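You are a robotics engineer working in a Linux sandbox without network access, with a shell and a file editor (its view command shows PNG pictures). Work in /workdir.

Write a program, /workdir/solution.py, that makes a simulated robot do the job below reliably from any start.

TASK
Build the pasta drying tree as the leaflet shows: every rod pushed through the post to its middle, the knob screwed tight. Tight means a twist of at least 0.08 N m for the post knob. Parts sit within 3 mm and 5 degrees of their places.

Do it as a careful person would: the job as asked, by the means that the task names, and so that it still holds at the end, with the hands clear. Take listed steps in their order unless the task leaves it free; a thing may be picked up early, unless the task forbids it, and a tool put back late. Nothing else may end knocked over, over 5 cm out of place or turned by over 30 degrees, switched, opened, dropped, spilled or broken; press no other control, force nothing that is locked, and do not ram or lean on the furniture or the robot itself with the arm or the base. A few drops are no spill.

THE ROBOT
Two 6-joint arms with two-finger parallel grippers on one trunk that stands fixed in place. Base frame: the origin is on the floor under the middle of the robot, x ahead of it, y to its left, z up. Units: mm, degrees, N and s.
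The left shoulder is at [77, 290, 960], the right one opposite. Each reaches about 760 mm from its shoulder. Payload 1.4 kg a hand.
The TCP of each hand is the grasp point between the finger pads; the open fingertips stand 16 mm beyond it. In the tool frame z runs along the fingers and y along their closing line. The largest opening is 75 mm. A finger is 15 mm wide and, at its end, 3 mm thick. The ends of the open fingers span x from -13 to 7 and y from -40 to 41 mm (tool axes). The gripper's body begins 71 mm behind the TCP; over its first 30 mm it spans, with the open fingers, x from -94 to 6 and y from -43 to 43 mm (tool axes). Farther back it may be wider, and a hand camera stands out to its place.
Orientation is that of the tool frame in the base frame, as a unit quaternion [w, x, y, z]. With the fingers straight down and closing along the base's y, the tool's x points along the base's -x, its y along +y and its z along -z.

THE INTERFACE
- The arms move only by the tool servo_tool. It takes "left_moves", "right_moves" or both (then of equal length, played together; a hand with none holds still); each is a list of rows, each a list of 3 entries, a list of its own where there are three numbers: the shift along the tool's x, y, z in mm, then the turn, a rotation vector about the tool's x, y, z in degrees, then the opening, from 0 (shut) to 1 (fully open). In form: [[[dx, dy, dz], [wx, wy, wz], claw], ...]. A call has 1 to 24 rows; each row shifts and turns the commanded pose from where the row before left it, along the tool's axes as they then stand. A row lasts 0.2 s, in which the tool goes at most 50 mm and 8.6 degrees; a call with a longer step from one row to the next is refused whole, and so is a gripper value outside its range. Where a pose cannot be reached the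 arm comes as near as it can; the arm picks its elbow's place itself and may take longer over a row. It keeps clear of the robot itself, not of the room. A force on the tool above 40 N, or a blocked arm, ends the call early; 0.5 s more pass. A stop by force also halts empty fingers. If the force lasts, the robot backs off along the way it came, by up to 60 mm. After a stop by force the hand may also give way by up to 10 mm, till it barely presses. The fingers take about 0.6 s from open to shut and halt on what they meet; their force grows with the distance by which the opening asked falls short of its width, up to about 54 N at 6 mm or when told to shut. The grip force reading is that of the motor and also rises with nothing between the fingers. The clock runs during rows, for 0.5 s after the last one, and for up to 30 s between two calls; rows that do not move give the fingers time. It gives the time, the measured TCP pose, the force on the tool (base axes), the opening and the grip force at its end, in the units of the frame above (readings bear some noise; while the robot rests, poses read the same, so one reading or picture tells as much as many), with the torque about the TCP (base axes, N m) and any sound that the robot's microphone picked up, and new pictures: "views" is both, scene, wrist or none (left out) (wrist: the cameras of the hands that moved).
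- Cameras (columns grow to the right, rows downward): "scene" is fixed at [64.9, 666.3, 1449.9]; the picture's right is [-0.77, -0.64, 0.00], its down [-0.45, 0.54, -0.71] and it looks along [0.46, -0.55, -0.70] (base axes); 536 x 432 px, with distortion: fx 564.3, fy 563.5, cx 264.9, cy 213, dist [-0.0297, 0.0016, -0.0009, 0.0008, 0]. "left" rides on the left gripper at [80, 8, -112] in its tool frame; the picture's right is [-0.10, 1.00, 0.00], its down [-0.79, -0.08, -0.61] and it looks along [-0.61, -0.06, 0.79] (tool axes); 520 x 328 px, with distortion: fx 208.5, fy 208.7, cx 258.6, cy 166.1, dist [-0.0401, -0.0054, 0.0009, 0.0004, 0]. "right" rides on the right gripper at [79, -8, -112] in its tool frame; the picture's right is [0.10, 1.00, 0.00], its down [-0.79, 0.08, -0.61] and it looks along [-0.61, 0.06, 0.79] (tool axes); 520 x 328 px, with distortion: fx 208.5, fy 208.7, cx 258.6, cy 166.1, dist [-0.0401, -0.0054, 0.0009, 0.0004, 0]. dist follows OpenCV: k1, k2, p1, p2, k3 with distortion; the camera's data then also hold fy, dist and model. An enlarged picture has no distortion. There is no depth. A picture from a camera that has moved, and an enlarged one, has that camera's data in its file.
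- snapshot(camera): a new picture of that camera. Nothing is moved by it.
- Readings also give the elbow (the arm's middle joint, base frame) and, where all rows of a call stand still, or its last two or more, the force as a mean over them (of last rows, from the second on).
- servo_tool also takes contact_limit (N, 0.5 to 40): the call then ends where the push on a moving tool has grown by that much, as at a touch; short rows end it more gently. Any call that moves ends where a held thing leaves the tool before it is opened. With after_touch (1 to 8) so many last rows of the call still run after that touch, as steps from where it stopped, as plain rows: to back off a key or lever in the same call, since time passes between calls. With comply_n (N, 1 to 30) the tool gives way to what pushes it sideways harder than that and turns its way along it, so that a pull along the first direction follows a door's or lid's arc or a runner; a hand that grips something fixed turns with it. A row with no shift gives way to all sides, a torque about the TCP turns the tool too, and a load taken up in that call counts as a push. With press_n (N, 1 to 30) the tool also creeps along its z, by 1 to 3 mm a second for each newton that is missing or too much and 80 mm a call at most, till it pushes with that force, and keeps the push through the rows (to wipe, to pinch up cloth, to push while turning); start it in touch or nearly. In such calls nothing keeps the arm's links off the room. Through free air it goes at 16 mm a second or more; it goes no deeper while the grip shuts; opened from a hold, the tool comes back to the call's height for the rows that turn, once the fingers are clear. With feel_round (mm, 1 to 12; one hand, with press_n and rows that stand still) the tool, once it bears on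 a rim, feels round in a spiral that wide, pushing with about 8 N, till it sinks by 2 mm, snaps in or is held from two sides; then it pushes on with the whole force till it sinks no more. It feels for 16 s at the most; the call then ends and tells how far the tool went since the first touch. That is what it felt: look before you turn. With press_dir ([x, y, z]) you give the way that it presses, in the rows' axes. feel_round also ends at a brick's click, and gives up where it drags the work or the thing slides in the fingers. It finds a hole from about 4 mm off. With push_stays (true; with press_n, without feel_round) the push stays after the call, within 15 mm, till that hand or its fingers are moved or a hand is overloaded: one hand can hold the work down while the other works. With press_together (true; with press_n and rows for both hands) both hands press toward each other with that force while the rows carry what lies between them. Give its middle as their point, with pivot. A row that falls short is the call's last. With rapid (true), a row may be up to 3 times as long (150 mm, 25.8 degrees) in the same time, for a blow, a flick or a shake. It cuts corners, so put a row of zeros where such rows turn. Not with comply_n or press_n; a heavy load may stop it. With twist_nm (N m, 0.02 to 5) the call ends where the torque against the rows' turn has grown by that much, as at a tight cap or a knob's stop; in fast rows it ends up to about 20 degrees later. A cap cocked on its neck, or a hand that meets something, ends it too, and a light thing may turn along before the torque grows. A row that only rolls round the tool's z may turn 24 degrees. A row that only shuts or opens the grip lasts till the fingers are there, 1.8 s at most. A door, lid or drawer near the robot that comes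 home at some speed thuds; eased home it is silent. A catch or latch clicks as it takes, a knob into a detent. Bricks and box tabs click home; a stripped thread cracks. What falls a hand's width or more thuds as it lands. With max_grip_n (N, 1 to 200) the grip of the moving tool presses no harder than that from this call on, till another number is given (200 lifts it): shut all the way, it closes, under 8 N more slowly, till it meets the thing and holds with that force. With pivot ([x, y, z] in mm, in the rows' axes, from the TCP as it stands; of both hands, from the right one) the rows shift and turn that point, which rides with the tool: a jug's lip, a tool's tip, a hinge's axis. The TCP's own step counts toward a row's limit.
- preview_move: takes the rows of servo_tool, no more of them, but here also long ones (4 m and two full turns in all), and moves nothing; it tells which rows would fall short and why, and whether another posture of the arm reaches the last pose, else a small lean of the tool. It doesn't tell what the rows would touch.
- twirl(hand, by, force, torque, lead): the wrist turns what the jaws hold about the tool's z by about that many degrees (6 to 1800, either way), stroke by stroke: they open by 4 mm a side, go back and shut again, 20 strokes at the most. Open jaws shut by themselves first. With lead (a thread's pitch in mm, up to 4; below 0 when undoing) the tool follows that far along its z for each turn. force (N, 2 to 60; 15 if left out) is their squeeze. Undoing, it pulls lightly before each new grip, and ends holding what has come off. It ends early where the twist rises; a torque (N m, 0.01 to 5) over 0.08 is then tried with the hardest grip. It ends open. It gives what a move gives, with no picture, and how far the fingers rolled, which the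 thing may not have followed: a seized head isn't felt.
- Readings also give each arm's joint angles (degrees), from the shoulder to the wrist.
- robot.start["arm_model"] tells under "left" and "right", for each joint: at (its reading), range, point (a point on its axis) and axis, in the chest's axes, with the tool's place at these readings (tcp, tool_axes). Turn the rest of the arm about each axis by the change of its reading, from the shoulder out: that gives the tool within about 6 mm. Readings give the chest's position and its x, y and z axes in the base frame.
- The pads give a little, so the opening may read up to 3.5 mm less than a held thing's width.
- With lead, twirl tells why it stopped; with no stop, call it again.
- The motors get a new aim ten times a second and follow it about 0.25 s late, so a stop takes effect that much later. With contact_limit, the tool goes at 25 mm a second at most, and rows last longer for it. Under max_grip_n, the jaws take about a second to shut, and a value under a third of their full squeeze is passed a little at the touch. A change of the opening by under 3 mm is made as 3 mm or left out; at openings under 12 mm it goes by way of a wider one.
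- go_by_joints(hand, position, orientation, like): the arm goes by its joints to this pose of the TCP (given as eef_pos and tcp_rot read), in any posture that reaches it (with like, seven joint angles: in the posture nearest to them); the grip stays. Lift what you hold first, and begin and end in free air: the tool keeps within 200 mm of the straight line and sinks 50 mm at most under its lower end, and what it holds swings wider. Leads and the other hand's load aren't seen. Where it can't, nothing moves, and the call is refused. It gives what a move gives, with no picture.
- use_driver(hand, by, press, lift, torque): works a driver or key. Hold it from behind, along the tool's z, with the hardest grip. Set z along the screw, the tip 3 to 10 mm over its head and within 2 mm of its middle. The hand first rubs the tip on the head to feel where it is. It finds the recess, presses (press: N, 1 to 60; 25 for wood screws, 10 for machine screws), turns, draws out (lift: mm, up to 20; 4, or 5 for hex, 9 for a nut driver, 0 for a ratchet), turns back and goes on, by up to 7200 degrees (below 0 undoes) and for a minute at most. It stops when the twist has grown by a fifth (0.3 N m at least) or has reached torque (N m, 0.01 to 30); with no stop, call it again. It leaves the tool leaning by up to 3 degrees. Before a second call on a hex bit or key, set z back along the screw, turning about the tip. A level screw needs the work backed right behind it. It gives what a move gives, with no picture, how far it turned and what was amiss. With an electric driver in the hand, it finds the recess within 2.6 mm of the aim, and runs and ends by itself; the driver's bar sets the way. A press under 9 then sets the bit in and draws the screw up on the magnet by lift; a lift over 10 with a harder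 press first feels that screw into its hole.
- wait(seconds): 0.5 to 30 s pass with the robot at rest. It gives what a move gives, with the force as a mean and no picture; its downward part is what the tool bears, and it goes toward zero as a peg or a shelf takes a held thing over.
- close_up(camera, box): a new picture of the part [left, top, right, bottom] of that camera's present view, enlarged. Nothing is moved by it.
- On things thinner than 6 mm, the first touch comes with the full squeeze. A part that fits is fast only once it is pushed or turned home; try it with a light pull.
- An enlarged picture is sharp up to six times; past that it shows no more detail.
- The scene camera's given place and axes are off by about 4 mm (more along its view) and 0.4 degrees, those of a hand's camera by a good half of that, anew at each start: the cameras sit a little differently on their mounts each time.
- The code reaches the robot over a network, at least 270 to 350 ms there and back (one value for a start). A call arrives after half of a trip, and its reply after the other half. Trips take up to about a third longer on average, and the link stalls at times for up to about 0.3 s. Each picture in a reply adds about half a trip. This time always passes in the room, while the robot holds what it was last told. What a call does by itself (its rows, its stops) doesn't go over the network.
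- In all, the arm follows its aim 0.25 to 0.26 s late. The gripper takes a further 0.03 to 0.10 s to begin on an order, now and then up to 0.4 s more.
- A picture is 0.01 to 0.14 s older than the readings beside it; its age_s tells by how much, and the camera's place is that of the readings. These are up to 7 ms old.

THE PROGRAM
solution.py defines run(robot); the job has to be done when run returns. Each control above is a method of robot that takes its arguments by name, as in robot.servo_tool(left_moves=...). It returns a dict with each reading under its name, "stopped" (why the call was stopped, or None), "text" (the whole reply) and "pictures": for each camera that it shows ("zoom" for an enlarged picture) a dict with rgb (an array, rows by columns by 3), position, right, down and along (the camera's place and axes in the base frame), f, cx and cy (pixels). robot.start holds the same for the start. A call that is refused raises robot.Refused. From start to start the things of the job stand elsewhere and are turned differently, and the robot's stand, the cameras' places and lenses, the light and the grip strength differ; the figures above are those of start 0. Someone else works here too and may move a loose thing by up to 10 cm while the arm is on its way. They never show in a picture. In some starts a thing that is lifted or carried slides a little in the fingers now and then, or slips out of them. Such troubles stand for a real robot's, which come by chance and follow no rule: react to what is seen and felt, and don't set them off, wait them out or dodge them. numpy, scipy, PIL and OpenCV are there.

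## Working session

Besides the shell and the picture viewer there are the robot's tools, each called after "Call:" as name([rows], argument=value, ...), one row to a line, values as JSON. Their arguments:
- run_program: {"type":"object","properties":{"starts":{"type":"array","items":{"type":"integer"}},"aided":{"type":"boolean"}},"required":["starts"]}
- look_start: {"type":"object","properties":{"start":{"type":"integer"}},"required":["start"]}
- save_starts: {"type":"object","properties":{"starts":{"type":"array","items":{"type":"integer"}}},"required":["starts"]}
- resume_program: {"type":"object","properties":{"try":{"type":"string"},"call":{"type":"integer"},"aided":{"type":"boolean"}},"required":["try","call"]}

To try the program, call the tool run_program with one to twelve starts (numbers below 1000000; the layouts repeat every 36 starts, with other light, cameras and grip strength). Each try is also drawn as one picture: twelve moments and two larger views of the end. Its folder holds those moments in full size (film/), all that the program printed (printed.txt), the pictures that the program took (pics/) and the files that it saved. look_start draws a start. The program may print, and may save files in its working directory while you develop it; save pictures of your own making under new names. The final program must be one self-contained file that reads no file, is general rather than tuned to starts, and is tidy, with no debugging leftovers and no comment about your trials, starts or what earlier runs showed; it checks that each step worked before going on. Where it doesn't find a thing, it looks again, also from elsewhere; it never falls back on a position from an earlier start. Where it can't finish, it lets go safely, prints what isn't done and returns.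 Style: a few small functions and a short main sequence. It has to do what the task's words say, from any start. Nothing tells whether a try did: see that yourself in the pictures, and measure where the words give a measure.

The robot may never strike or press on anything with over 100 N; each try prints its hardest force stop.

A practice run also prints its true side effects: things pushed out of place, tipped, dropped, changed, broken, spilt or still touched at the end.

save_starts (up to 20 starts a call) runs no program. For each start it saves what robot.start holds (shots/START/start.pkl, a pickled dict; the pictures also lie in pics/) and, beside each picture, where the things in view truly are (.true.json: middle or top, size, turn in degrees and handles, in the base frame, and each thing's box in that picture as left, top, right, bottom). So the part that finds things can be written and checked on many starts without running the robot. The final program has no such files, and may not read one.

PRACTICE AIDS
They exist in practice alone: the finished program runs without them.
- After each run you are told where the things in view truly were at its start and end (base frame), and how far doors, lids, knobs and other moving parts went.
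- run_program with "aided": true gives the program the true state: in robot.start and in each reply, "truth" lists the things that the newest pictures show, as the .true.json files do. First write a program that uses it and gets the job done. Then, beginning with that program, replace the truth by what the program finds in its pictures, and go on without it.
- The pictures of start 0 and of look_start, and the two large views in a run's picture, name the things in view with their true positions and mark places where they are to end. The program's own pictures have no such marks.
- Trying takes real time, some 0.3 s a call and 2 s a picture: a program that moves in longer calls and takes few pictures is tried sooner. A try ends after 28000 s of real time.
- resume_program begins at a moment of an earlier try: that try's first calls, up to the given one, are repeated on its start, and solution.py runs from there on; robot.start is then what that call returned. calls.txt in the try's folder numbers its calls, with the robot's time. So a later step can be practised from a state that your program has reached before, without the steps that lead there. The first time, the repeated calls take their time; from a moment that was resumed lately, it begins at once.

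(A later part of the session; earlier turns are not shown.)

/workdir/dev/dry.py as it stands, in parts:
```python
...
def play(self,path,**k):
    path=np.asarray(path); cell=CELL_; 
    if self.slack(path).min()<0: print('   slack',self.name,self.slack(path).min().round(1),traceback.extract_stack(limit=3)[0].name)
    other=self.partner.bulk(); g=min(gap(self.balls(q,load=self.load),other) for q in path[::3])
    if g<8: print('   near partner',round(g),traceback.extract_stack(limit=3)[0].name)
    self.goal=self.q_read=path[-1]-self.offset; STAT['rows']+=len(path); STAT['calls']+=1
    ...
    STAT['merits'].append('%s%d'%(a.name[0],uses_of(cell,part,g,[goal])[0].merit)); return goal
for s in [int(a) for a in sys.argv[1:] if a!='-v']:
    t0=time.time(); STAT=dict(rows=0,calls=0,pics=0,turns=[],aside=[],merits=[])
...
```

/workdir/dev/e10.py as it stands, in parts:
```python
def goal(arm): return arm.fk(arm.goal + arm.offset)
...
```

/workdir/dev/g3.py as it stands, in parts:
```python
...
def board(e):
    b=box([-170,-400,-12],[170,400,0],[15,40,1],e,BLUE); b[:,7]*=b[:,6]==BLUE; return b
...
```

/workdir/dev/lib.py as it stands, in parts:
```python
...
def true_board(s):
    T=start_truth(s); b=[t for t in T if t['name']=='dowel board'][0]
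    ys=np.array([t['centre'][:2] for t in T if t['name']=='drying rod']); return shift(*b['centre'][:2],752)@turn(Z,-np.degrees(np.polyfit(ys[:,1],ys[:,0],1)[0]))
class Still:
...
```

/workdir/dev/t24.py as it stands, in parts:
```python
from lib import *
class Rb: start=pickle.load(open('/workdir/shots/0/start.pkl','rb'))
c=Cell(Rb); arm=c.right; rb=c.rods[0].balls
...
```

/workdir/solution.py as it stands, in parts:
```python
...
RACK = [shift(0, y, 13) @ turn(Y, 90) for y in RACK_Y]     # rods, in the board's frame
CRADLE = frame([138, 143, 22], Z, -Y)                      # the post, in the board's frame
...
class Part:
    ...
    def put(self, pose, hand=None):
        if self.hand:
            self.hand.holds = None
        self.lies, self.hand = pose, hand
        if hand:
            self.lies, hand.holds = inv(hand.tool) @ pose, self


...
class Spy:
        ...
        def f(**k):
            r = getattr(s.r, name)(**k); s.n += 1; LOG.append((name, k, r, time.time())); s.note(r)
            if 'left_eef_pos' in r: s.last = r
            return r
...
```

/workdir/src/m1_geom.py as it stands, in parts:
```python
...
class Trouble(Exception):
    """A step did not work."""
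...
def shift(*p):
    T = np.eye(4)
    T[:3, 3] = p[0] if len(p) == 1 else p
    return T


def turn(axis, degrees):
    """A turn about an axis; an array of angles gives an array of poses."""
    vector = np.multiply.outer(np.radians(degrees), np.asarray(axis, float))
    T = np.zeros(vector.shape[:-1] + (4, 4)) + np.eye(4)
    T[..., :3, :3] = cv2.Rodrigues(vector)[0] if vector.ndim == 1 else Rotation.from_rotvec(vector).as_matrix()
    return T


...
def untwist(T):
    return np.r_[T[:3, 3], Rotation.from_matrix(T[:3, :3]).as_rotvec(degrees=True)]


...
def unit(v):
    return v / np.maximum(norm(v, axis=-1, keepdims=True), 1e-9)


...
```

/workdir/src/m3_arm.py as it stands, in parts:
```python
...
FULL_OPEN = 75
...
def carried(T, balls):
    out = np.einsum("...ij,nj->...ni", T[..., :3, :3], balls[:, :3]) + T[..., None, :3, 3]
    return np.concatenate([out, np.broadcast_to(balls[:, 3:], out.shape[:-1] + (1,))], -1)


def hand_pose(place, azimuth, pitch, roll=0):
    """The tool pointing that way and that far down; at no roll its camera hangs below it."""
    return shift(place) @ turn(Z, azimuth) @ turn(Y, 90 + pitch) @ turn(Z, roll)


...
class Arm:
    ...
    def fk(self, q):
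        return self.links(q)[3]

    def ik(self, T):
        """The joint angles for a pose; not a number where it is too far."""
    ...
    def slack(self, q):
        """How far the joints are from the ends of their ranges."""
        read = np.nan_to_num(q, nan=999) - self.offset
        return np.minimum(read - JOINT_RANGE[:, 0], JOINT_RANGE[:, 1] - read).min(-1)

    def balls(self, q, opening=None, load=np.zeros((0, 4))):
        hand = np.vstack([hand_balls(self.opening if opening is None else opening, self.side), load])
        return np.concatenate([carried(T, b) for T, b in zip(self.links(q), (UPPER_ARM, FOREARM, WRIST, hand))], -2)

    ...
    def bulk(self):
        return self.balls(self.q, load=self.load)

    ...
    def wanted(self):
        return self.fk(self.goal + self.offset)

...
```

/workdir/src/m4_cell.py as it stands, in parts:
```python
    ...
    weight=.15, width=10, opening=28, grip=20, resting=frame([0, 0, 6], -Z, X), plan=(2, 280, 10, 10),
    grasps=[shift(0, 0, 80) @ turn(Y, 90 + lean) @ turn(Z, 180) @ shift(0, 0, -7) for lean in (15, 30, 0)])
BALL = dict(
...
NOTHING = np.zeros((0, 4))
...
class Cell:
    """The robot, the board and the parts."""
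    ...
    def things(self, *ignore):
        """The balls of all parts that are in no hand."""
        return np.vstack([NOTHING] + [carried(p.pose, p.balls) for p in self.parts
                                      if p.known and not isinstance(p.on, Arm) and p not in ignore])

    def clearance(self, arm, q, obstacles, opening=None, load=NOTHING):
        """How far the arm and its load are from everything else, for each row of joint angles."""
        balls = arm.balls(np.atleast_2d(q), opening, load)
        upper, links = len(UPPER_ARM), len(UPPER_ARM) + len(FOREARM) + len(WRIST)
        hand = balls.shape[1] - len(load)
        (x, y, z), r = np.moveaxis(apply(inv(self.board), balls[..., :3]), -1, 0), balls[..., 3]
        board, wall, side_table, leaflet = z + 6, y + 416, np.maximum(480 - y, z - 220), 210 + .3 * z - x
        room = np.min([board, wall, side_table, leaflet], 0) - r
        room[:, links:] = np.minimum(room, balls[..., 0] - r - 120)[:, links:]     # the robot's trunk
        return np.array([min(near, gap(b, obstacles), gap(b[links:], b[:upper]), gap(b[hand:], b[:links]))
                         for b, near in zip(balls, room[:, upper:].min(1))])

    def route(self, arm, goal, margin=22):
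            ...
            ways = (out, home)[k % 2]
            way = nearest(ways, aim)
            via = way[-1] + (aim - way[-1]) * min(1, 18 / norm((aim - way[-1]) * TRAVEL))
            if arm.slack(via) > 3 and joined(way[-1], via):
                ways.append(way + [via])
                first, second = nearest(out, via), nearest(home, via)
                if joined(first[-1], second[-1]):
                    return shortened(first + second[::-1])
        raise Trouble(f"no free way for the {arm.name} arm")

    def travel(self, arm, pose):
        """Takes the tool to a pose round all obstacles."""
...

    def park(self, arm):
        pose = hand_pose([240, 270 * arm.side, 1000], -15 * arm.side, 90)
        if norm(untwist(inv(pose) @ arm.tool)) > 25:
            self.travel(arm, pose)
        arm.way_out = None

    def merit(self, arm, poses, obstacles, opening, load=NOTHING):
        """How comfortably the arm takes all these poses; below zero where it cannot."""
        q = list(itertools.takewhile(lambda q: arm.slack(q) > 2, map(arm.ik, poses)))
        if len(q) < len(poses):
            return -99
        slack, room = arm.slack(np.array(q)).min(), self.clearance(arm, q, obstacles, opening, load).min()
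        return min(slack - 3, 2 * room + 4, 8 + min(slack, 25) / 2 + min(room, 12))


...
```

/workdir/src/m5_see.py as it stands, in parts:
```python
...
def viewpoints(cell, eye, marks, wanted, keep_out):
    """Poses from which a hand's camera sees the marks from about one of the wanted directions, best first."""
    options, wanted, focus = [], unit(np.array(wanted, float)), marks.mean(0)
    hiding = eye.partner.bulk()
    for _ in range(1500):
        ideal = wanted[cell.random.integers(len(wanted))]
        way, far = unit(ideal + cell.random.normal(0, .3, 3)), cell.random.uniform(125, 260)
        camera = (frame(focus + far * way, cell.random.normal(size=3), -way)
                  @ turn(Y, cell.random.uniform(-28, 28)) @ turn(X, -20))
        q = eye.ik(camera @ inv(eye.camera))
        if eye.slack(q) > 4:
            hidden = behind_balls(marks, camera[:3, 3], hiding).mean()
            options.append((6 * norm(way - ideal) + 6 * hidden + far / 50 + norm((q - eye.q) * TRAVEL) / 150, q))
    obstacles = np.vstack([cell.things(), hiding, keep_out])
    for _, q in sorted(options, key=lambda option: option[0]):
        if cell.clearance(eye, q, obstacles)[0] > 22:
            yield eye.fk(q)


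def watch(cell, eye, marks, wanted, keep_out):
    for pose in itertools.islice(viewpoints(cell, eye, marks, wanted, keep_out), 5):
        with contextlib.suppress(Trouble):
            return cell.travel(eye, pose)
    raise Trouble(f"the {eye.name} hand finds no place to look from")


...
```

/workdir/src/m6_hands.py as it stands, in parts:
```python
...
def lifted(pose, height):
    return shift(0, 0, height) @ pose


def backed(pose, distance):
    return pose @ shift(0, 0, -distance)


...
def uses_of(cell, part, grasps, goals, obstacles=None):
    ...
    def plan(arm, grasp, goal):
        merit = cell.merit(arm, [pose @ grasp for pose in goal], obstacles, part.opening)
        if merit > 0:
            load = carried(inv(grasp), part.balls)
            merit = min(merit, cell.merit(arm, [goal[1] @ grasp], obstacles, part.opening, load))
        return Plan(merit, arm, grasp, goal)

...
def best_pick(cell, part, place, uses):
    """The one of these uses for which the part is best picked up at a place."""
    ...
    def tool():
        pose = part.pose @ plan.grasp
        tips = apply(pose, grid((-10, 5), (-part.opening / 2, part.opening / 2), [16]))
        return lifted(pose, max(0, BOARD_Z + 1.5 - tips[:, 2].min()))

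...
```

View /workdir/pics/a.png

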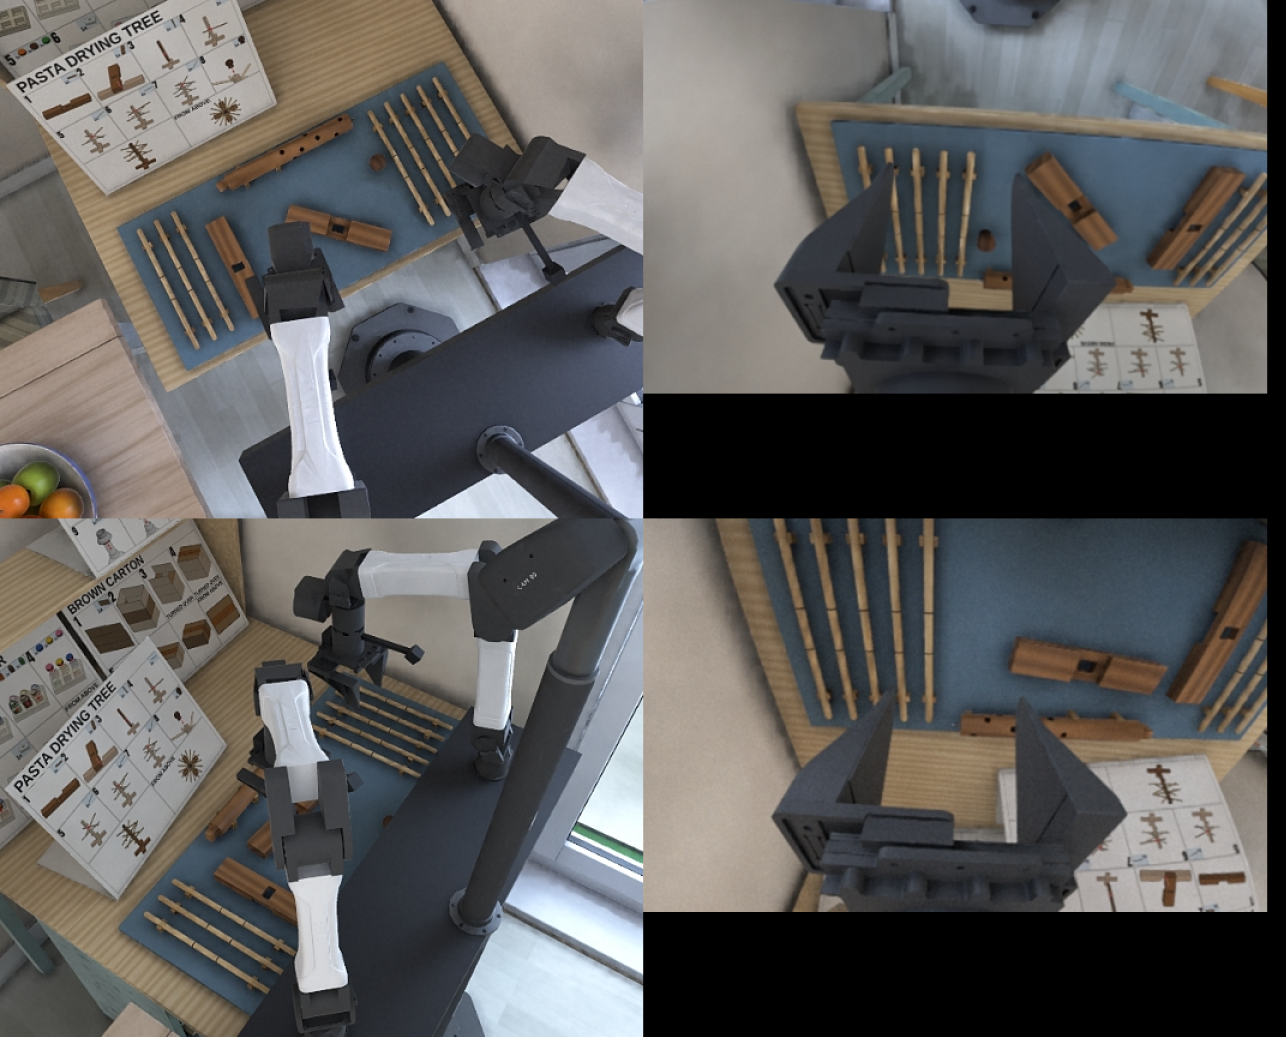

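```bash
cd /workdir; python3 - <<'E'
p='/workdir/src/m4_cell.py'; s=open(p).read()
s=s.replace("board, wall, side_table, leaflet = z + 6, y + 416, np.maximum(480 - y, z - 220), 210 + .3 * z - x",
"board, leaflet = z + 6, 210 + .3 * z - x\n        wall, side_table = np.maximum(y + 416, -280 - x), np.maximum(480 - y, z - 220)")
s=s.replace("pose = hand_pose([240, 270 * arm.side, 1000], -15 * arm.side, 90)","pose = hand_pose([240, max(270 * arm.side, self.board[1, 3] - 310), 1000], -15 * arm.side, 90)")
open(p,'w').write(s)
p='/workdir/src/m6_hands.py'; s=open(p).read()
s=s.replace('''        merit = cell.merit(arm, [pose @ grasp for pose in goal], obstacles, part.opening)
        if merit > 0:
            load = carried(inv(grasp), part.balls)
            merit = min(merit, cell.merit(arm, [goal[1] @ grasp], obstacles, part.opening, load))
''','''        tools = [pose @ grasp for pose in goal]
        merit = cell.merit(arm, tools + [backed(tool, 45) for tool in tools[:2]], obstacles, part.opening)
        if merit > 0:
            merit = min(merit, cell.merit(arm, tools[1:2], obstacles, part.opening, carried(inv(grasp), part.balls)))
''')
open(p,'w').write(s)
p='/workdir/dev/dry.py'; s=open(p).read()
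s=s.replace("for s in [int(a)",'''_r=Cell.route
def route(self,arm,goal,margin=22):
    try: return _r(self,arm,goal,margin)
    except Trouble:
        print('   q',arm.q,goal,arm.tool[:3,3],arm.fk(goal)[:3,3],'partner',arm.partner.tool[:3,3])
        for q in (arm.q,goal): print('   room',*[self.clearance(arm,q,ob,load=l) for l in (NOTHING,arm.load) for ob in (NOTHING,self.things(),arm.partner.bulk())])
        raise
Cell.route=route
for s in [int(a)''')
s=s.replace("round(g),traceback.extract_stack(limit=3)[0].name)","round(g),[(f.name,f.lineno) for f in traceback.extract_stack(limit=4)[:2]],self.tool[:3,3],self.partner.tool[:3,3])")
open(p,'w').write(s)
E
cat > /tmp/t.py <<'E'
src=open('/workdir/dev/dry.py').read()
exec(src[:src.index('for s in [int')])
cell=Cell(Spy(Still(pickle.load(open(f'/workdir/shots/0/start.pkl','rb')))))
for s in (16,19,7,3,15):
  cell.board=true_board(s); print(s)
  for k in (0,3,4,5,7):
    a=cell.right if k<5 else cell.left; row=[]
    for lean in (-15,0,15,30):
        t=cell.board@RACK[k]@turn(X,180)@shift(0,0,80)@turn(Y,90+lean)@turn(Z,180)@shift(0,0,-7)
        q=np.array([a.ik(T) for T in (t,backed(t,60),lifted(t,50))]); row.append('%5d %4d'%(a.slack(q).min(),np.nan_to_num(cell.clearance(a,q,NOTHING,28)).min()))
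        if lean==0: q0=q[0]
    print('  ',k,*row,q0)
E
python3 /tmp/t.py; cd dev;export OMP_NUM_THREADS=1 OPENBLAS_NUM_THREADS=1; (timeout 570 python3 dry.py 0 1 3 4 7  > /tmp/d1 2>&1 &  timeout 570 python3 dry.py 19 17 10 14 > /tmp/d2 2>&1; wait); cat /tmp/d1 /tmp/d2 | tr -d "'" | grep -v "^[a-z][a-z ]*$" | uniq | cut -c1-230
```

```text
16
   0    33    8    29    9    15  -23     0  -60 [  5.7  14.4 143.2  22.5  90.    4.7]
   3    32    8    34    8    21  -21     8  -58 [-22.3  17.6 138.3  24.   90.  -23.3]
   4    31    0    39   -2    26  -21    14  -57 [-30.   20.6 133.8  25.7  90.  -31. ]
   5    33    8    33    9    20  -32     8  -68 [ 25.4  16.8 139.7  23.6  90.   26.4]
   7    33    8    27    8    13  -33    -1  -70 [  6.8  12.8 145.4  21.8  90.    7.8]
19
   0    32    8    32    8    18  -22     4  -58 [ 17.6  16.4 140.2  23.4  90.   16.6]
   3    32    8    31    9    16  -20     2  -56 [-10.9  15.5 141.5  23.   90.  -11.8]
   4    32    8    34    5    20  -19     7  -56 [-19.8  17.3 138.8  23.9  90.  -20.7]
   5    33    8    29    9    15  -30     1  -66 [ 13.7  14.3 143.3  22.4  90.   14.7]
   7    33    8    28    9    13  -31    -1  -67 [ -6.1  13.2 144.8  22.   90.   -5.2]
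7
   0    28    8    40    9    24    9     9  -17 [ -1.8  21.1 132.9  26.   90.   -1.7]
   3    27    8    43    8    32    9    19  -18 [-25.   25.6 125.6  28.8  90.  -24.8]
   4    25    0    42   -2    38   -7    25  -18 [-31.5  28.6 120.6  30.9  90.  -31.3]
   5    26    8    43    9    34    9    21  -16 [ 26.6  26.5 124.   29.4  90.   26.4]
   7    28    8    42    9    26    9    11  -15 [ 12.   22.4 130.9  26.7  90.   11.8]
3
   0  -913    0    24    9    49    9    53   10 [22.7 53.2 75.3 51.5 90.  22.8]
   3     1    8    30    9    54    9    41   10 [ 7.8 46.6 88.  45.4 90.   7.9]
   4     2    8    30    8    55    7    40    7 [ 2.4 45.9 89.3 44.8 90.   2.5]
   5     1    8    30    9    54    9    41   10 [-6.4 46.5 88.1 45.4 90.  -6.5]
   7    -4    8    27    9    52    9    47   10 [-16.7  49.8  81.9  48.3  90.  -16.8]
15
   0   -13    8    26    9    51    9    48   10 [15.2 51.4 78.8 49.8 90.  14.2]
   3    -3    8    28    9    53    9    43   10 [-0.2 48.5 84.3 47.2 90.  -1.2]
   4    -4    8    28    8    53    9    44   10 [-5.4 49.1 83.3 47.7 90.  -6.4]
   5     1    8    30    9    54    9    41   10 [ 1.6 46.6 87.9 45.5 90.   2.5]
   7     0    8    29    8    54    9    42   10 [-9.1 47.4 86.5 46.1 90.  -8.1]
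   near partner 8 [(fit_rod, 217), (centre_rod, 191)] [ 434.9   33.5 1027.4] [ 503.6   24.5 1046.2]
   near partner 2 [(thread_rod, 135), (travel, 140)] [ 398.2 -311.1  821.8] [ 240.  270. 1000.]
   near partner 2 [(fit_rod, 217), (thread_rod, 136)] [ 333.5   59.7 1077.8] [ 240.  270. 1000.]
0 [484.  43.] [414.  13. -32.] 33 s {rows: 2720, calls: 226, pics: 361, turns: [], aside: [knob], merits: [l29, l20, l17, r30, l25, r20, r31, r27, l31, l24, r31, l24]}
   slack left -0.0 travel
1 [334.  14.] [329.   0. -48.] 28 s {rows: 2966, calls: 251, pics: 371, turns: [-42, 18, -30, 78], aside: [knob], merits: [r26, l24, l9, r29, l32, r32, l32, r27, l32, r32, r31, r25]}
   near partner -28 [(thread_rod, 135), (travel, 140)] [ 440.4 -281.9  822. ] [ 240.  270. 1000.]
   near partner -28 [(fit_rod, 217), (thread_rod, 136)] [ 361.6   99.8 1079.7] [ 240.  270. 1000.]
   near partner -20 [(watch, 117), (travel, 140)] [ 240.  270. 1000.] [ 391.7   57.5 1076.9]
3 [521.  73.] [451.  43. -32.] 26 s {rows: 2673, calls: 219, pics: 356, turns: [], aside: [], merits: [l29, l14, l16, r32, l27, r17, r31, r19, l31, l21, r32, r17]}
   q [ 66.   29.5 112.6   1.3 132.4  39. ] [ 10.5  -9.8 109.   80.8  90.   -4.5] [326.6  72.7 839.7] [ 240. -270. 1000.] partner [394.2 -23.6 824.1]
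   room [41.2] [41.2] [22.6] [41.2] [41.2] [22.6]
   room [17.] [17.] [17.] [17.] [17.] [17.]
no free way for the right arm [park, travel, route, route]
   near partner -12 [(thread_rod, 135), (travel, 140)] [403.7 297.4 821.8] [ 240. -270. 1000.]
   near partner -3 [(fit_rod, 217), (thread_rod, 136)] [ 343.3  -67.4 1022.7] [ 240. -270. 1000.]
   near partner -23 [(thread_rod, 135), (travel, 140)] [ 400.5 -372.6  821.8] [ 240.  270. 1000.]
   near partner -23 [(fit_rod, 217), (thread_rod, 136)] [ 336.1   55.4 1070.7] [ 240.  270. 1000.]
   near partner 6 [(watch, 117), (travel, 140)] [ 240.  270. 1000.] [ 360.1    9.4 1067.9]
4 [484. -18.] [414.   0. -40.] 33 s {rows: 2694, calls: 226, pics: 361, turns: [], aside: [cross foot], merits: [l29, l14, l19, r26, l26, r22, r31, r27, l31, l21, r32, r22]}
the left hand finds no place to look from [mount_cross_foot, slot_in, station_eye, watch]
   near partner 5 [(thread_rod, 135), (travel, 140)] [ 290.3 -388.7  821.8] [ 240.  270. 1000.]
   near partner 5 [(fit_rod, 217), (thread_rod, 136)] [ 297.8   61.2 1017.8] [ 240.  270. 1000.]
the rod cannot be moved [fetch, fetch, set_aside, set_aside]
FAILED fit rod 8
7 [ 373. -114.] [368.   0. -40.] 39 s {rows: 2518, calls: 221, pics: 323, turns: [-6, -42, 12, -24, 36], aside: [knob, cross foot, rod, rod, rod, rod, rod, rod], merits: [l29, r29, r29, l15, r32, l25, r32, l25, r25, l30, r30]}
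19 [328. -30.] [323.   0. -48.] 28 s {rows: 2847, calls: 243, pics: 366, turns: [-36, 18, -36, 78], aside: [], merits: [l29, l25, l6, r28, l32, r32, l25, r32, l30, r32, r30, r25]}
   near partner -7 [(thread_rod, 135), (travel, 140)] [ 353.6 -327.5  821.8] [ 240.  270. 1000.]
   near partner -11 [(fit_rod, 217), (thread_rod, 136)] [ 323.1   56.8 1030.7] [ 240.  270. 1000.]
   near partner -17 [(thread_rod, 135), (travel, 140)] [ 353.4 -367.5  821.8] [ 240.  270. 1000.]
   near partner -15 [(fit_rod, 217), (thread_rod, 136)] [ 351.5   76.3 1064. ] [ 240.  270. 1000.]
   near partner -8 [(watch, 117), (travel, 140)] [ 240.  270. 1000.] [ 361.9   25.4 1061.3]
17 [437. -53.] [400.   0. -32.] 29 s {rows: 2919, calls: 242, pics: 367, turns: [36, 30, -30], aside: [cross foot], merits: [l29, r29, l16, r26, l26, l26, r30, l30, r30, r21, r29, r24]}
the right hand finds no place to look from [mount_cross_foot, slot_in, station_eye, watch]
   q [ 15.5   1.3 141.4  22.8  93.9  14.6] [ 68.1  -0.9 116.   13.7 104.3 -63. ] [ 292.4 -235.6  821.8] [ 292.7   66.1 1017.8] partner [ 240.  270. 1000.]
   room [36.3] [36.3] [36.3] [36.3] [36.3] [36.3]
   room [29.2] [29.2] [29.2] [29.2] [20.4] [20.3]
no free way for the right arm [thread_rod, travel, route, route]
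   near partner -21 [(thread_rod, 135), (travel, 140)] [ 293.  -315.6  821.8] [ 240.  270. 1000.]
   near partner -21 [(fit_rod, 217), (thread_rod, 136)] [ 321.3   94.  1070.7] [ 240.  270. 1000.]
   near partner -12 [(watch, 117), (travel, 140)] [ 240.  270. 1000.] [ 322.6   42.1 1067.9]
   q [ 71.6   7.2 100.8  24.4 134.3 -49. ] [ 72.3  28.7 120.7 -16.1 103.1  12.1] [ 322.6   45.4 1067.1] [228.9 135.7 816.1] partner [ 240.  270. 1000.]
   room [24.9] [24.9] [24.9] [24.9] [24.9] [24.9]
   room [8.4] [8.4] [8.4] [8.4] [8.4] [8.4]
no free way for the right arm [pick, travel, route, route]
   q [ 71.6   7.2 100.8  24.4 134.3 -49. ] [ 72.3  28.7 120.7 -16.1 103.1  12.1] [ 322.6   45.4 1067.1] [228.9 135.7 816.1] partner [ 240.  270. 1000.]
   room [24.9] [24.9] [24.9] [24.9] [24.9] [24.9]
   room [8.4] [8.4] [8.4] [8.4] [8.4] [8.4]
no free way for the right arm [pick, travel, route, route]
   q [ 71.6   7.2 100.8  24.4 134.3 -49. ] [ 72.3  28.7 120.7 -16.1 103.1  12.1] [ 322.6   45.4 1067.1] [228.9 135.7 816.1] partner [ 240.  270. 1000.]
   room [24.9] [24.9] [24.9] [24.9] [24.9] [24.9]
   room [8.4] [8.4] [8.4] [8.4] [8.4] [8.4]
no free way for the right arm [pick, travel, route, route]
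   q [ 71.6   7.2 100.8  24.4 134.3 -49. ] [ 72.3  28.7 120.7 -16.1 103.1  12.1] [ 322.6   45.4 1067.1] [228.9 135.7 816.1] partner [ 240.  270. 1000.]
   room [24.9] [24.9] [24.9] [24.9] [24.9] [24.9]
   room [8.4] [8.4] [8.4] [8.4] [8.4] [8.4]
no free way for the right arm [pick, travel, route, route]
   q [ 71.6   7.2 100.8  24.4 134.3 -49. ] [ 72.3  28.7 120.7 -16.1 103.1  12.1] [ 322.6   45.4 1067.1] [228.9 135.7 816.1] partner [ 240.  270. 1000.]
   room [24.9] [24.9] [24.9] [24.9] [24.9] [24.9]
   room [8.4] [8.4] [8.4] [8.4] [8.4] [8.4]
no free way for the right arm [pick, travel, route, route]
   q [ 70.5  34.2 108.2  -9.3 101.7  10.8] [44.   7.1 75.3 49.7 85.5 -4. ] [254.7 172.1 826. ] [ 367.   10. 1120.] partner [ 240.  270. 1000.]
   room [34.2] [16.9] [34.2] [34.2] [16.9] [34.2]
   room [72.8] [30.4] [72.8] [72.8] [11.] [72.8]
no free way for the right arm [set_knob, travel, route, route]
FAILED screw the knob tight
   q [ 74.1  34.8 112.3 -15.   94.    3.6] [ 10.5  -9.8 109.   80.8  90.   -4.5] [206.3 181.  809.8] [ 240. -270. 1000.] partner [ 240.  270. 1000.]
   room [18.5] [18.5] [18.5] [18.5] [18.5] [18.5]
   room [17.] [17.] [17.] [17.] [17.] [17.]
10 [372.  40.] [367.  10. -24.] 47 s {rows: 2793, calls: 240, pics: 359, turns: [-18, -42, 6, -24, 36], aside: [knob, knob], merits: [r29, l29, l29, l25, r25, l32, r26, l30, r25, r25, l30, r30, r32, r25]}
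   near partner -8 [(thread_rod, 135), (travel, 140)] [ 298.5 -327.3  821.8] [ 240.  270. 1000.]
   near partner -8 [(fit_rod, 217), (thread_rod, 136)] [ 331.2   85.5 1070.7] [ 240.  270. 1000.]
   near partner 4 [(watch, 117), (travel, 140)] [ 240.  270. 1000.] [ 330.8   33.6 1067.9]
14 [379.  28.] [374.   0. -32.] 30 s {rows: 2940, calls: 250, pics: 371, turns: [-12, -42, 6, -18, 30], aside: [knob], merits: [l29, l27, l24, r25, l25, r26, l24, r25, l26, r28, r32, l25]}
```

```bash
cd /workdir; python3 - <<'E'
p='/workdir/src/m4_cell.py'; s=open(p).read()
s=s.replace("for lean in (15, 30, 0)])","for lean in (-15, 0, 15, 30)])")
a=s.index("    def park(self, arm):"); b=s.index("    def merit(")
s=s[:a]+'''    def parking(self, arm):
        y = np.clip(310 * arm.side, self.board[1, 3] - 310, self.board[1, 3] + 410)
        return hand_pose([245, y, 1020], -15 * arm.side, 90)

    def park(self, arm, partner_may_yield=True):
        try:
            if norm(untwist(inv(self.parking(arm)) @ arm.tool)) > 25:
                self.travel(arm, self.parking(arm))
        except Trouble:
            if not partner_may_yield:
                raise
            self.park(arm.partner, False)
            self.park(arm, False)

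    def parked(self, arm):
        """The room that a parked arm takes, with some to spare."""
        return arm.balls(arm.ik(self.parking(arm)), FULL_OPEN) + [0, 0, 0, 20]

'''+s[b:]
s=s.replace('''        raise Trouble(f"no free way for the {arm.name} arm")''','''        if margin > 15:
            return self.route(arm, goal, 13)
        raise Trouble(f"no free way for the {arm.name} arm")''')
s=s.replace('''        """How comfortably the arm takes all these poses; below zero where it cannot."""''','''        """How comfortably the arm takes all these poses beside its parked partner; below zero where it cannot."""''')
s=s.replace('''        slack, room = arm.slack(np.array(q)).min()''','''        obstacles = np.vstack([obstacles, self.parked(arm.partner)])
        slack, room = arm.slack(np.array(q)).min()''')
open(p,'w').write(s)
p='/workdir/src/m5_see.py'; s=open(p).read()
s=s.replace("for _ in range(1500):","for _ in range(3000):").replace("keep_out), 5):","keep_out), 8):")
open(p,'w').write(s)
p='/workdir/src/m7_steps.py'; s=open(p).read()
open(p,'w').write(s)
E
cd dev;export OMP_NUM_THREADS=1 OPENBLAS_NUM_THREADS=1; (timeout 570 python3 dry.py 0 1 2 3 4 5 6 7 8 9 > /tmp/d1 2>&1 &  timeout 570 python3 dry.py 15 16 19 17 10 11 12 13 14 18 > /tmp/d2 2>&1; wait); cat /tmp/d1 /tmp/d2 | tr -d "'" | grep -v "^[a-z][a-z ]*$" | uniq | sed 's/rows.*turns/turns/' | cut -c1-230
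```

```text
   near partner 0 [(thread_rod, 135), (travel, 142)] [ 398.2 -311.1  821.8] [ 245.  310. 1020.]
   near partner 7 [(fit_rod, 217), (thread_rod, 136)] [ 333.6   68.5 1022.7] [ 245.  310. 1020.]
0 [484.  43.] [414.  13. -32.] 44 s {turns: [6, 30, -12, 30], aside: [knob], merits: [l29, l20, l17, r30, l25, r20, r31, r27, r24, l25, l24, l24]}
   slack left -0.2 travel
1 [334.  14.] [329.   0. -48.] 38 s {turns: [-42, 12, -24, 78], aside: [knob], merits: [r26, l24, l9, r29, l32, r32, l32, r17, l32, r32, r31, r25]}
2 [434.  11.] [400.   0. -24.] 39 s {turns: [-12, -42, -12, 66], aside: [knob], merits: [r29, l29, l19, r25, l25, r30, l30, r27, l30, r32, r29, r24]}
3 [521.  73.] [451.  43. -32.] 42 s {turns: [18, 36, -24], aside: [], merits: [l29, l14, l16, r32, l27, r17, r30, l27, r27, l24, r32, r17]}
4 [484. -18.] [414.   0. -40.] 48 s {turns: [], aside: [cross foot], merits: [l29, l14, l19, r26, l26, r22, r26, r27, l26, l21, r21, r22]}
5 [432.  -9.] [400.   0. -24.] 45 s {turns: [-12, -42, -12, 66], aside: [], merits: [r29, l29, l16, r25, l25, r30, l30, r27, l30, r32, r29, l24]}
the left hand finds no place to look from [fit_rod, thread_rod, station_eye, watch]
6 [389.  11.] [384.   0. -32.] 46 s {turns: [-12, -42, 6, -18, 72], aside: [knob], merits: [l29, l26, l25, r25, l25, r26, l25, r23, l26, r28, r28, r28, r25]}
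7 [ 373. -114.] [368.   0. -40.] 45 s {turns: [-6, -42, 12, -24, 42], aside: [knob, cross foot], merits: [l29, r29, l15, r32, l25, r32, l25, r21, l30, r30, r12, l25]}
8 [486. -23.] [416.   0. -40.] 47 s {turns: [], aside: [knob], merits: [l29, l14, l19, r26, l26, r22, r28, r27, l25, l21, r21, r23]}
9 [430. -14.] [400.   0. -24.] 43 s {turns: [-12, -42, -12, 66], aside: [knob], merits: [l29, l29, l16, r25, l25, r30, l30, r27, l30, r32, r29, l24]}
   near partner -6 [(thread_rod, 135), (travel, 142)] [ 453.2 -342.3  821.8] [ 245.  310. 1020.]
   near partner 1 [(fit_rod, 217), (thread_rod, 136)] [ 383.7   62.3 1062.7] [ 245.  310. 1020.]
15 [529.  14.] [459.   0. -40.] 43 s {turns: [-6], aside: [knob], merits: [l29, l6, l24, r30, l28, r20, r18, r27, l31, l17, r29, l21]}
the left hand finds no place to look from [mount_cross_foot, slot_in, station_eye, watch]
the post cannot be moved [fetch, fetch, set_aside, set_aside]
FAILED stand the post
16 [326. -81.] [321.   0. -24.] 10 s {turns: [], aside: [post, post, post, post, post, post], merits: [r29, r29, r29]}
19 [328. -30.] [323.   0. -48.] 38 s {turns: [-36, 6, -24, 72], aside: [], merits: [l29, l25, l6, r28, l32, r32, l25, r21, l32, r32, r30, r25]}
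17 [437. -53.] [400.   0. -32.] 41 s {turns: [36, 60, -60], aside: [cross foot], merits: [l29, r29, l16, r26, l26, l26, r30, l30, r20, r26, r29, r24]}
the left hand finds no place to look from [fit_rod, thread_rod, station_eye, watch]
10 [372.  40.] [367.  10. -24.] 46 s {turns: [-18, -42, 6, -24, 72], aside: [knob], merits: [r29, l29, l25, r25, l32, r26, l30, r23, l30, r30, r30, r30, r30, r30, l25]}
11 [432. -24.] [400.   0. -32.] 45 s {turns: [36, 60, -60], aside: [cross foot], merits: [l29, l23, l19, r18, l26, l26, r30, l30, r20, r26, r32, r24]}
   slack left -0.1 travel
the left hand finds no place to look from [fit_rod, thread_rod, station_eye, watch]
12 [380. -12.] [375.   0. -32.] 47 s {turns: [-6, -42, -12, 66], aside: [knob], merits: [l25, l20, r25, l25, r26, l23, r22, l20, r30, r30, r30, r30, r30, r25]}
   near partner 5 [(thread_rod, 135), (travel, 142)] [393.2 302.3 821.8] [ 245. -310. 1020.]
13 [474. -13.] [404.   0. -32.] 50 s {turns: [-12], aside: [knob], merits: [l29, l22, l16, r28, l26, r20, r31, r27, l31, l21, r18, r24]}
the left hand finds no place to look from [fit_rod, thread_rod, station_eye, watch]
14 [379.  28.] [374.   0. -32.] 47 s {turns: [-12, -42, 6, -18, 72], aside: [knob], merits: [l29, l27, l24, r25, l25, r26, l24, r23, l26, r28, r29, r29, l25]}
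   near partner -1 [(thread_rod, 135), (travel, 142)] [388.9 319.  821.8] [ 245. -304. 1020.]
18 [478.   6.] [408.   0. -32.] 51 s {turns: [-12], aside: [], merits: [l29, l21, l17, r29, l27, r20, r31, r27, l31, l21, r18, r24]}
```

```bash
cat > /tmp/t.py <<'E'
src=open('/workdir/dev/dry.py').read()
exec(src[:src.index('for s in [int')])
cell=Cell(Spy(Still(pickle.load(open(f'/workdir/shots/0/start.pkl','rb')))))
post=cell.post; a=cell.left
cell.board=shift(320,-100,752); post.put(cell.board@CRADLE)
for lean in (10,18,26,34):
  print('lean',lean,'pick',[(r,int(best_pick(cell,post,post.pose,[Plan(40,a,turn(Z,r)@hand_pose([0,0,68],180,lean)@shift(0,0,-8))]).merit-4)) for r in range(-6,43,6)])
  for y in (0,40):
    row=[]
    for az in range(-70,31,10):
        t=hand_pose([315,y,776+68],az,lean)@shift(0,0,-8)
        q=np.array([a.ik(T) for T in (t,lifted(t,47),backed(t,40),backed(lifted(t,47),45))]); sl=a.slack(q); row.append('%4d:%3d%3d%3d%3d|%3d'%(az,*np.maximum(sl,-9),np.nan_to_num(cell.clearance(a,q,NOTHING,50)).min()))
    print('  ',y,*row[1::2])
print(a.ik(hand_pose([315,0,844],-20,18)@shift(0,0,-8)))
E
python3 /tmp/t.py
cat > /tmp/t2.py <<'E'
src=open('/workdir/dev/dry.py').read()
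a=src.index('for s in [int')
exec(src[:a])
_w=watch
def watch(cell,eye,marks,wanted,keep_out):
    V=list(itertools.islice(viewpoints(cell,eye,marks,wanted,keep_out),30)); f=marks.mean(0)
    print('eye',eye.name,f,len(V),unit(np.array(wanted[0])),[((T@eye.camera)[:3,3]-f).round() for T in V[:3]])
    _w(cell,eye,marks,wanted,keep_out)
exec(src[a:])
E
python3 /tmp/t2.py 10 | grep -v "^[a-z][a-z ]*$" | sed 's/array//g' | cut -c1-200
```

```text
lean 10 pick [(-6, -89), (0, -89), (6, -89), (12, -89), (18, 6), (24, 17), (30, 13), (36, 9), (42, 5)]
   0  -60: -7 11 -9  2| 13  -40: -7 11 -9  1|  6  -20:  5 18  6 12|-28    0: 15 15  9  9|-41   20:  3  3 -9 -9|-28
   40  -60: -9  5 -9 -2| 13  -40: -9  3 -9 -5|  6  -20: -3 10 -3  4|-28    0: 17 17 10 10|-41   20:  6  6 -9 -9|-28
lean 18 pick [(-6, -89), (0, -89), (6, -89), (12, -89), (18, -89), (24, -89), (30, 6), (36, 8), (42, 5)]
   0  -60: 14 16  6  8| 33  -40: 14 15  5  8| 16  -20: 21 23 16 19|-16    0: 21 21 17 17|-27   20: 14 14  0  0|-16
   40  -60:  8 10  1  4| 33  -40:  6  8 -1  2| 16  -20: 12 14  7 10|-16    0: 23 23 18 18|-27   20: 14 14  4  2|-16
lean 26 pick [(-6, -89), (0, -89), (6, -89), (12, -89), (18, -89), (24, -89), (30, -89), (36, -89), (42, -89)]
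   0  -60: 19 22 12 17| 54  -40: 19 22 12 17| 29  -20: 26 29 22 26| -5    0: 29 29 25 25|-20   20: 22 22 13 11|-11
   40  -60: 13 17  7 13| 54  -40: 11 15  5 11| 29  -20: 17 21 13 18| -5    0: 30 31 26 26|-20   20: 22 22 17 15|-11
lean 34 pick [(-6, -89), (0, -89), (6, -89), (12, -89), (18, -89), (24, -89), (30, -89), (36, -89), (42, -89)]
   0  -60: 25 30 20 26| 76  -40: 25 30 20 26| 31  -20: 32 36 29 35| -4    0: 36 36 34 33|-18   20: 30 30 21 20| -9
   40  -60: 20 25 16 22| 76  -40: 18 23 14 20| 31  -20: 23 28 20 27| -4    0: 35 38 35 35|-18   20: 30 30 25 23| -9
[ 65.7  21.  151.8 -57.8 132.9  17.6]
eye right [367.  10. 784.] 1 [0.8 0.3 0.5] [([-167.,  -71.,  155.])]
the right hand finds no place to look from ['slot_in', 'station_eye', 'watch', 'watch']
eye right [367.  10. 784.] 1 [0.8 0.3 0.5] [([  36., -200.,  160.])]
eye right [367.  10. 782.] 27 [ 0.3 -0.8  0.5] [([  53., -168.,  127.]), ([  79., -211.,   56.]), ([  84., -192.,   85.])]
eye left [386.3  -7.4 902. ] 30 [0.5 0.3 0.8] [([ 61.,  60., 106.]), ([ 33., 115., 140.]), ([ 25., 112., 117.])]
eye right [384.4  29.3 922. ] 30 [ 0.6 -0.2  0.8] [([  54., -122.,  162.]), ([  48., -108.,  162.]), ([  47., -154.,  179.])]
eye left [387.2  -6.4 942. ] 30 [0.5 0.3 0.8] [([ 19., 121., 146.]), ([ 37., 105., 135.]), ([ 29., 118., 158.])]
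eye right [383.4  30.2 962. ] 30 [ 0.6 -0.2  0.8] [([ 40., -81., 148.]), ([ 44., -81., 175.]), ([  33., -163.,  163.])]
eye left [379.4 -12.8 982. ] 30 [0.6 0.1 0.8] [([ 67., 117., 161.]), ([102., 111., 173.]), ([ 28.,  66., 165.])]
eye right [ 388.4   24.7 1002. ] 30 [ 0.5 -0.4  0.8] [([   2., -107.,  126.]), ([   6., -111.,  106.]), ([ -6., -86., 139.])]
eye left [ 388.4   -4.7 1022. ] 30 [0.5 0.4 0.8] [([ -2., 115., 141.]), ([ 21., 109., 161.]), ([ 67.,  59., 165.])]
eye left [ 351.2   30.6 1042. ] 1 [-0.6 -0.2  0.8] [([-57.,  40., 250.])]
eye right [ 367.   10. 1082.] 30 [ 0.9  0.5 -0. ] [([ -53., -158.,   23.]), ([ -81., -157.,   10.]), ([ -75., -196.,   10.])]
10 [372.  40.] [367.  10. -24.] 54 s {'rows': 3016, 'calls': 258, 'pics': 373, 'turns': [-18, -42, 6, -24, 72], 'aside': ['knob'], 'merits': ['r29', 'l29', 'l29', 'l25', 'r25', 'l32', 'r26', 'l30', 'r
```

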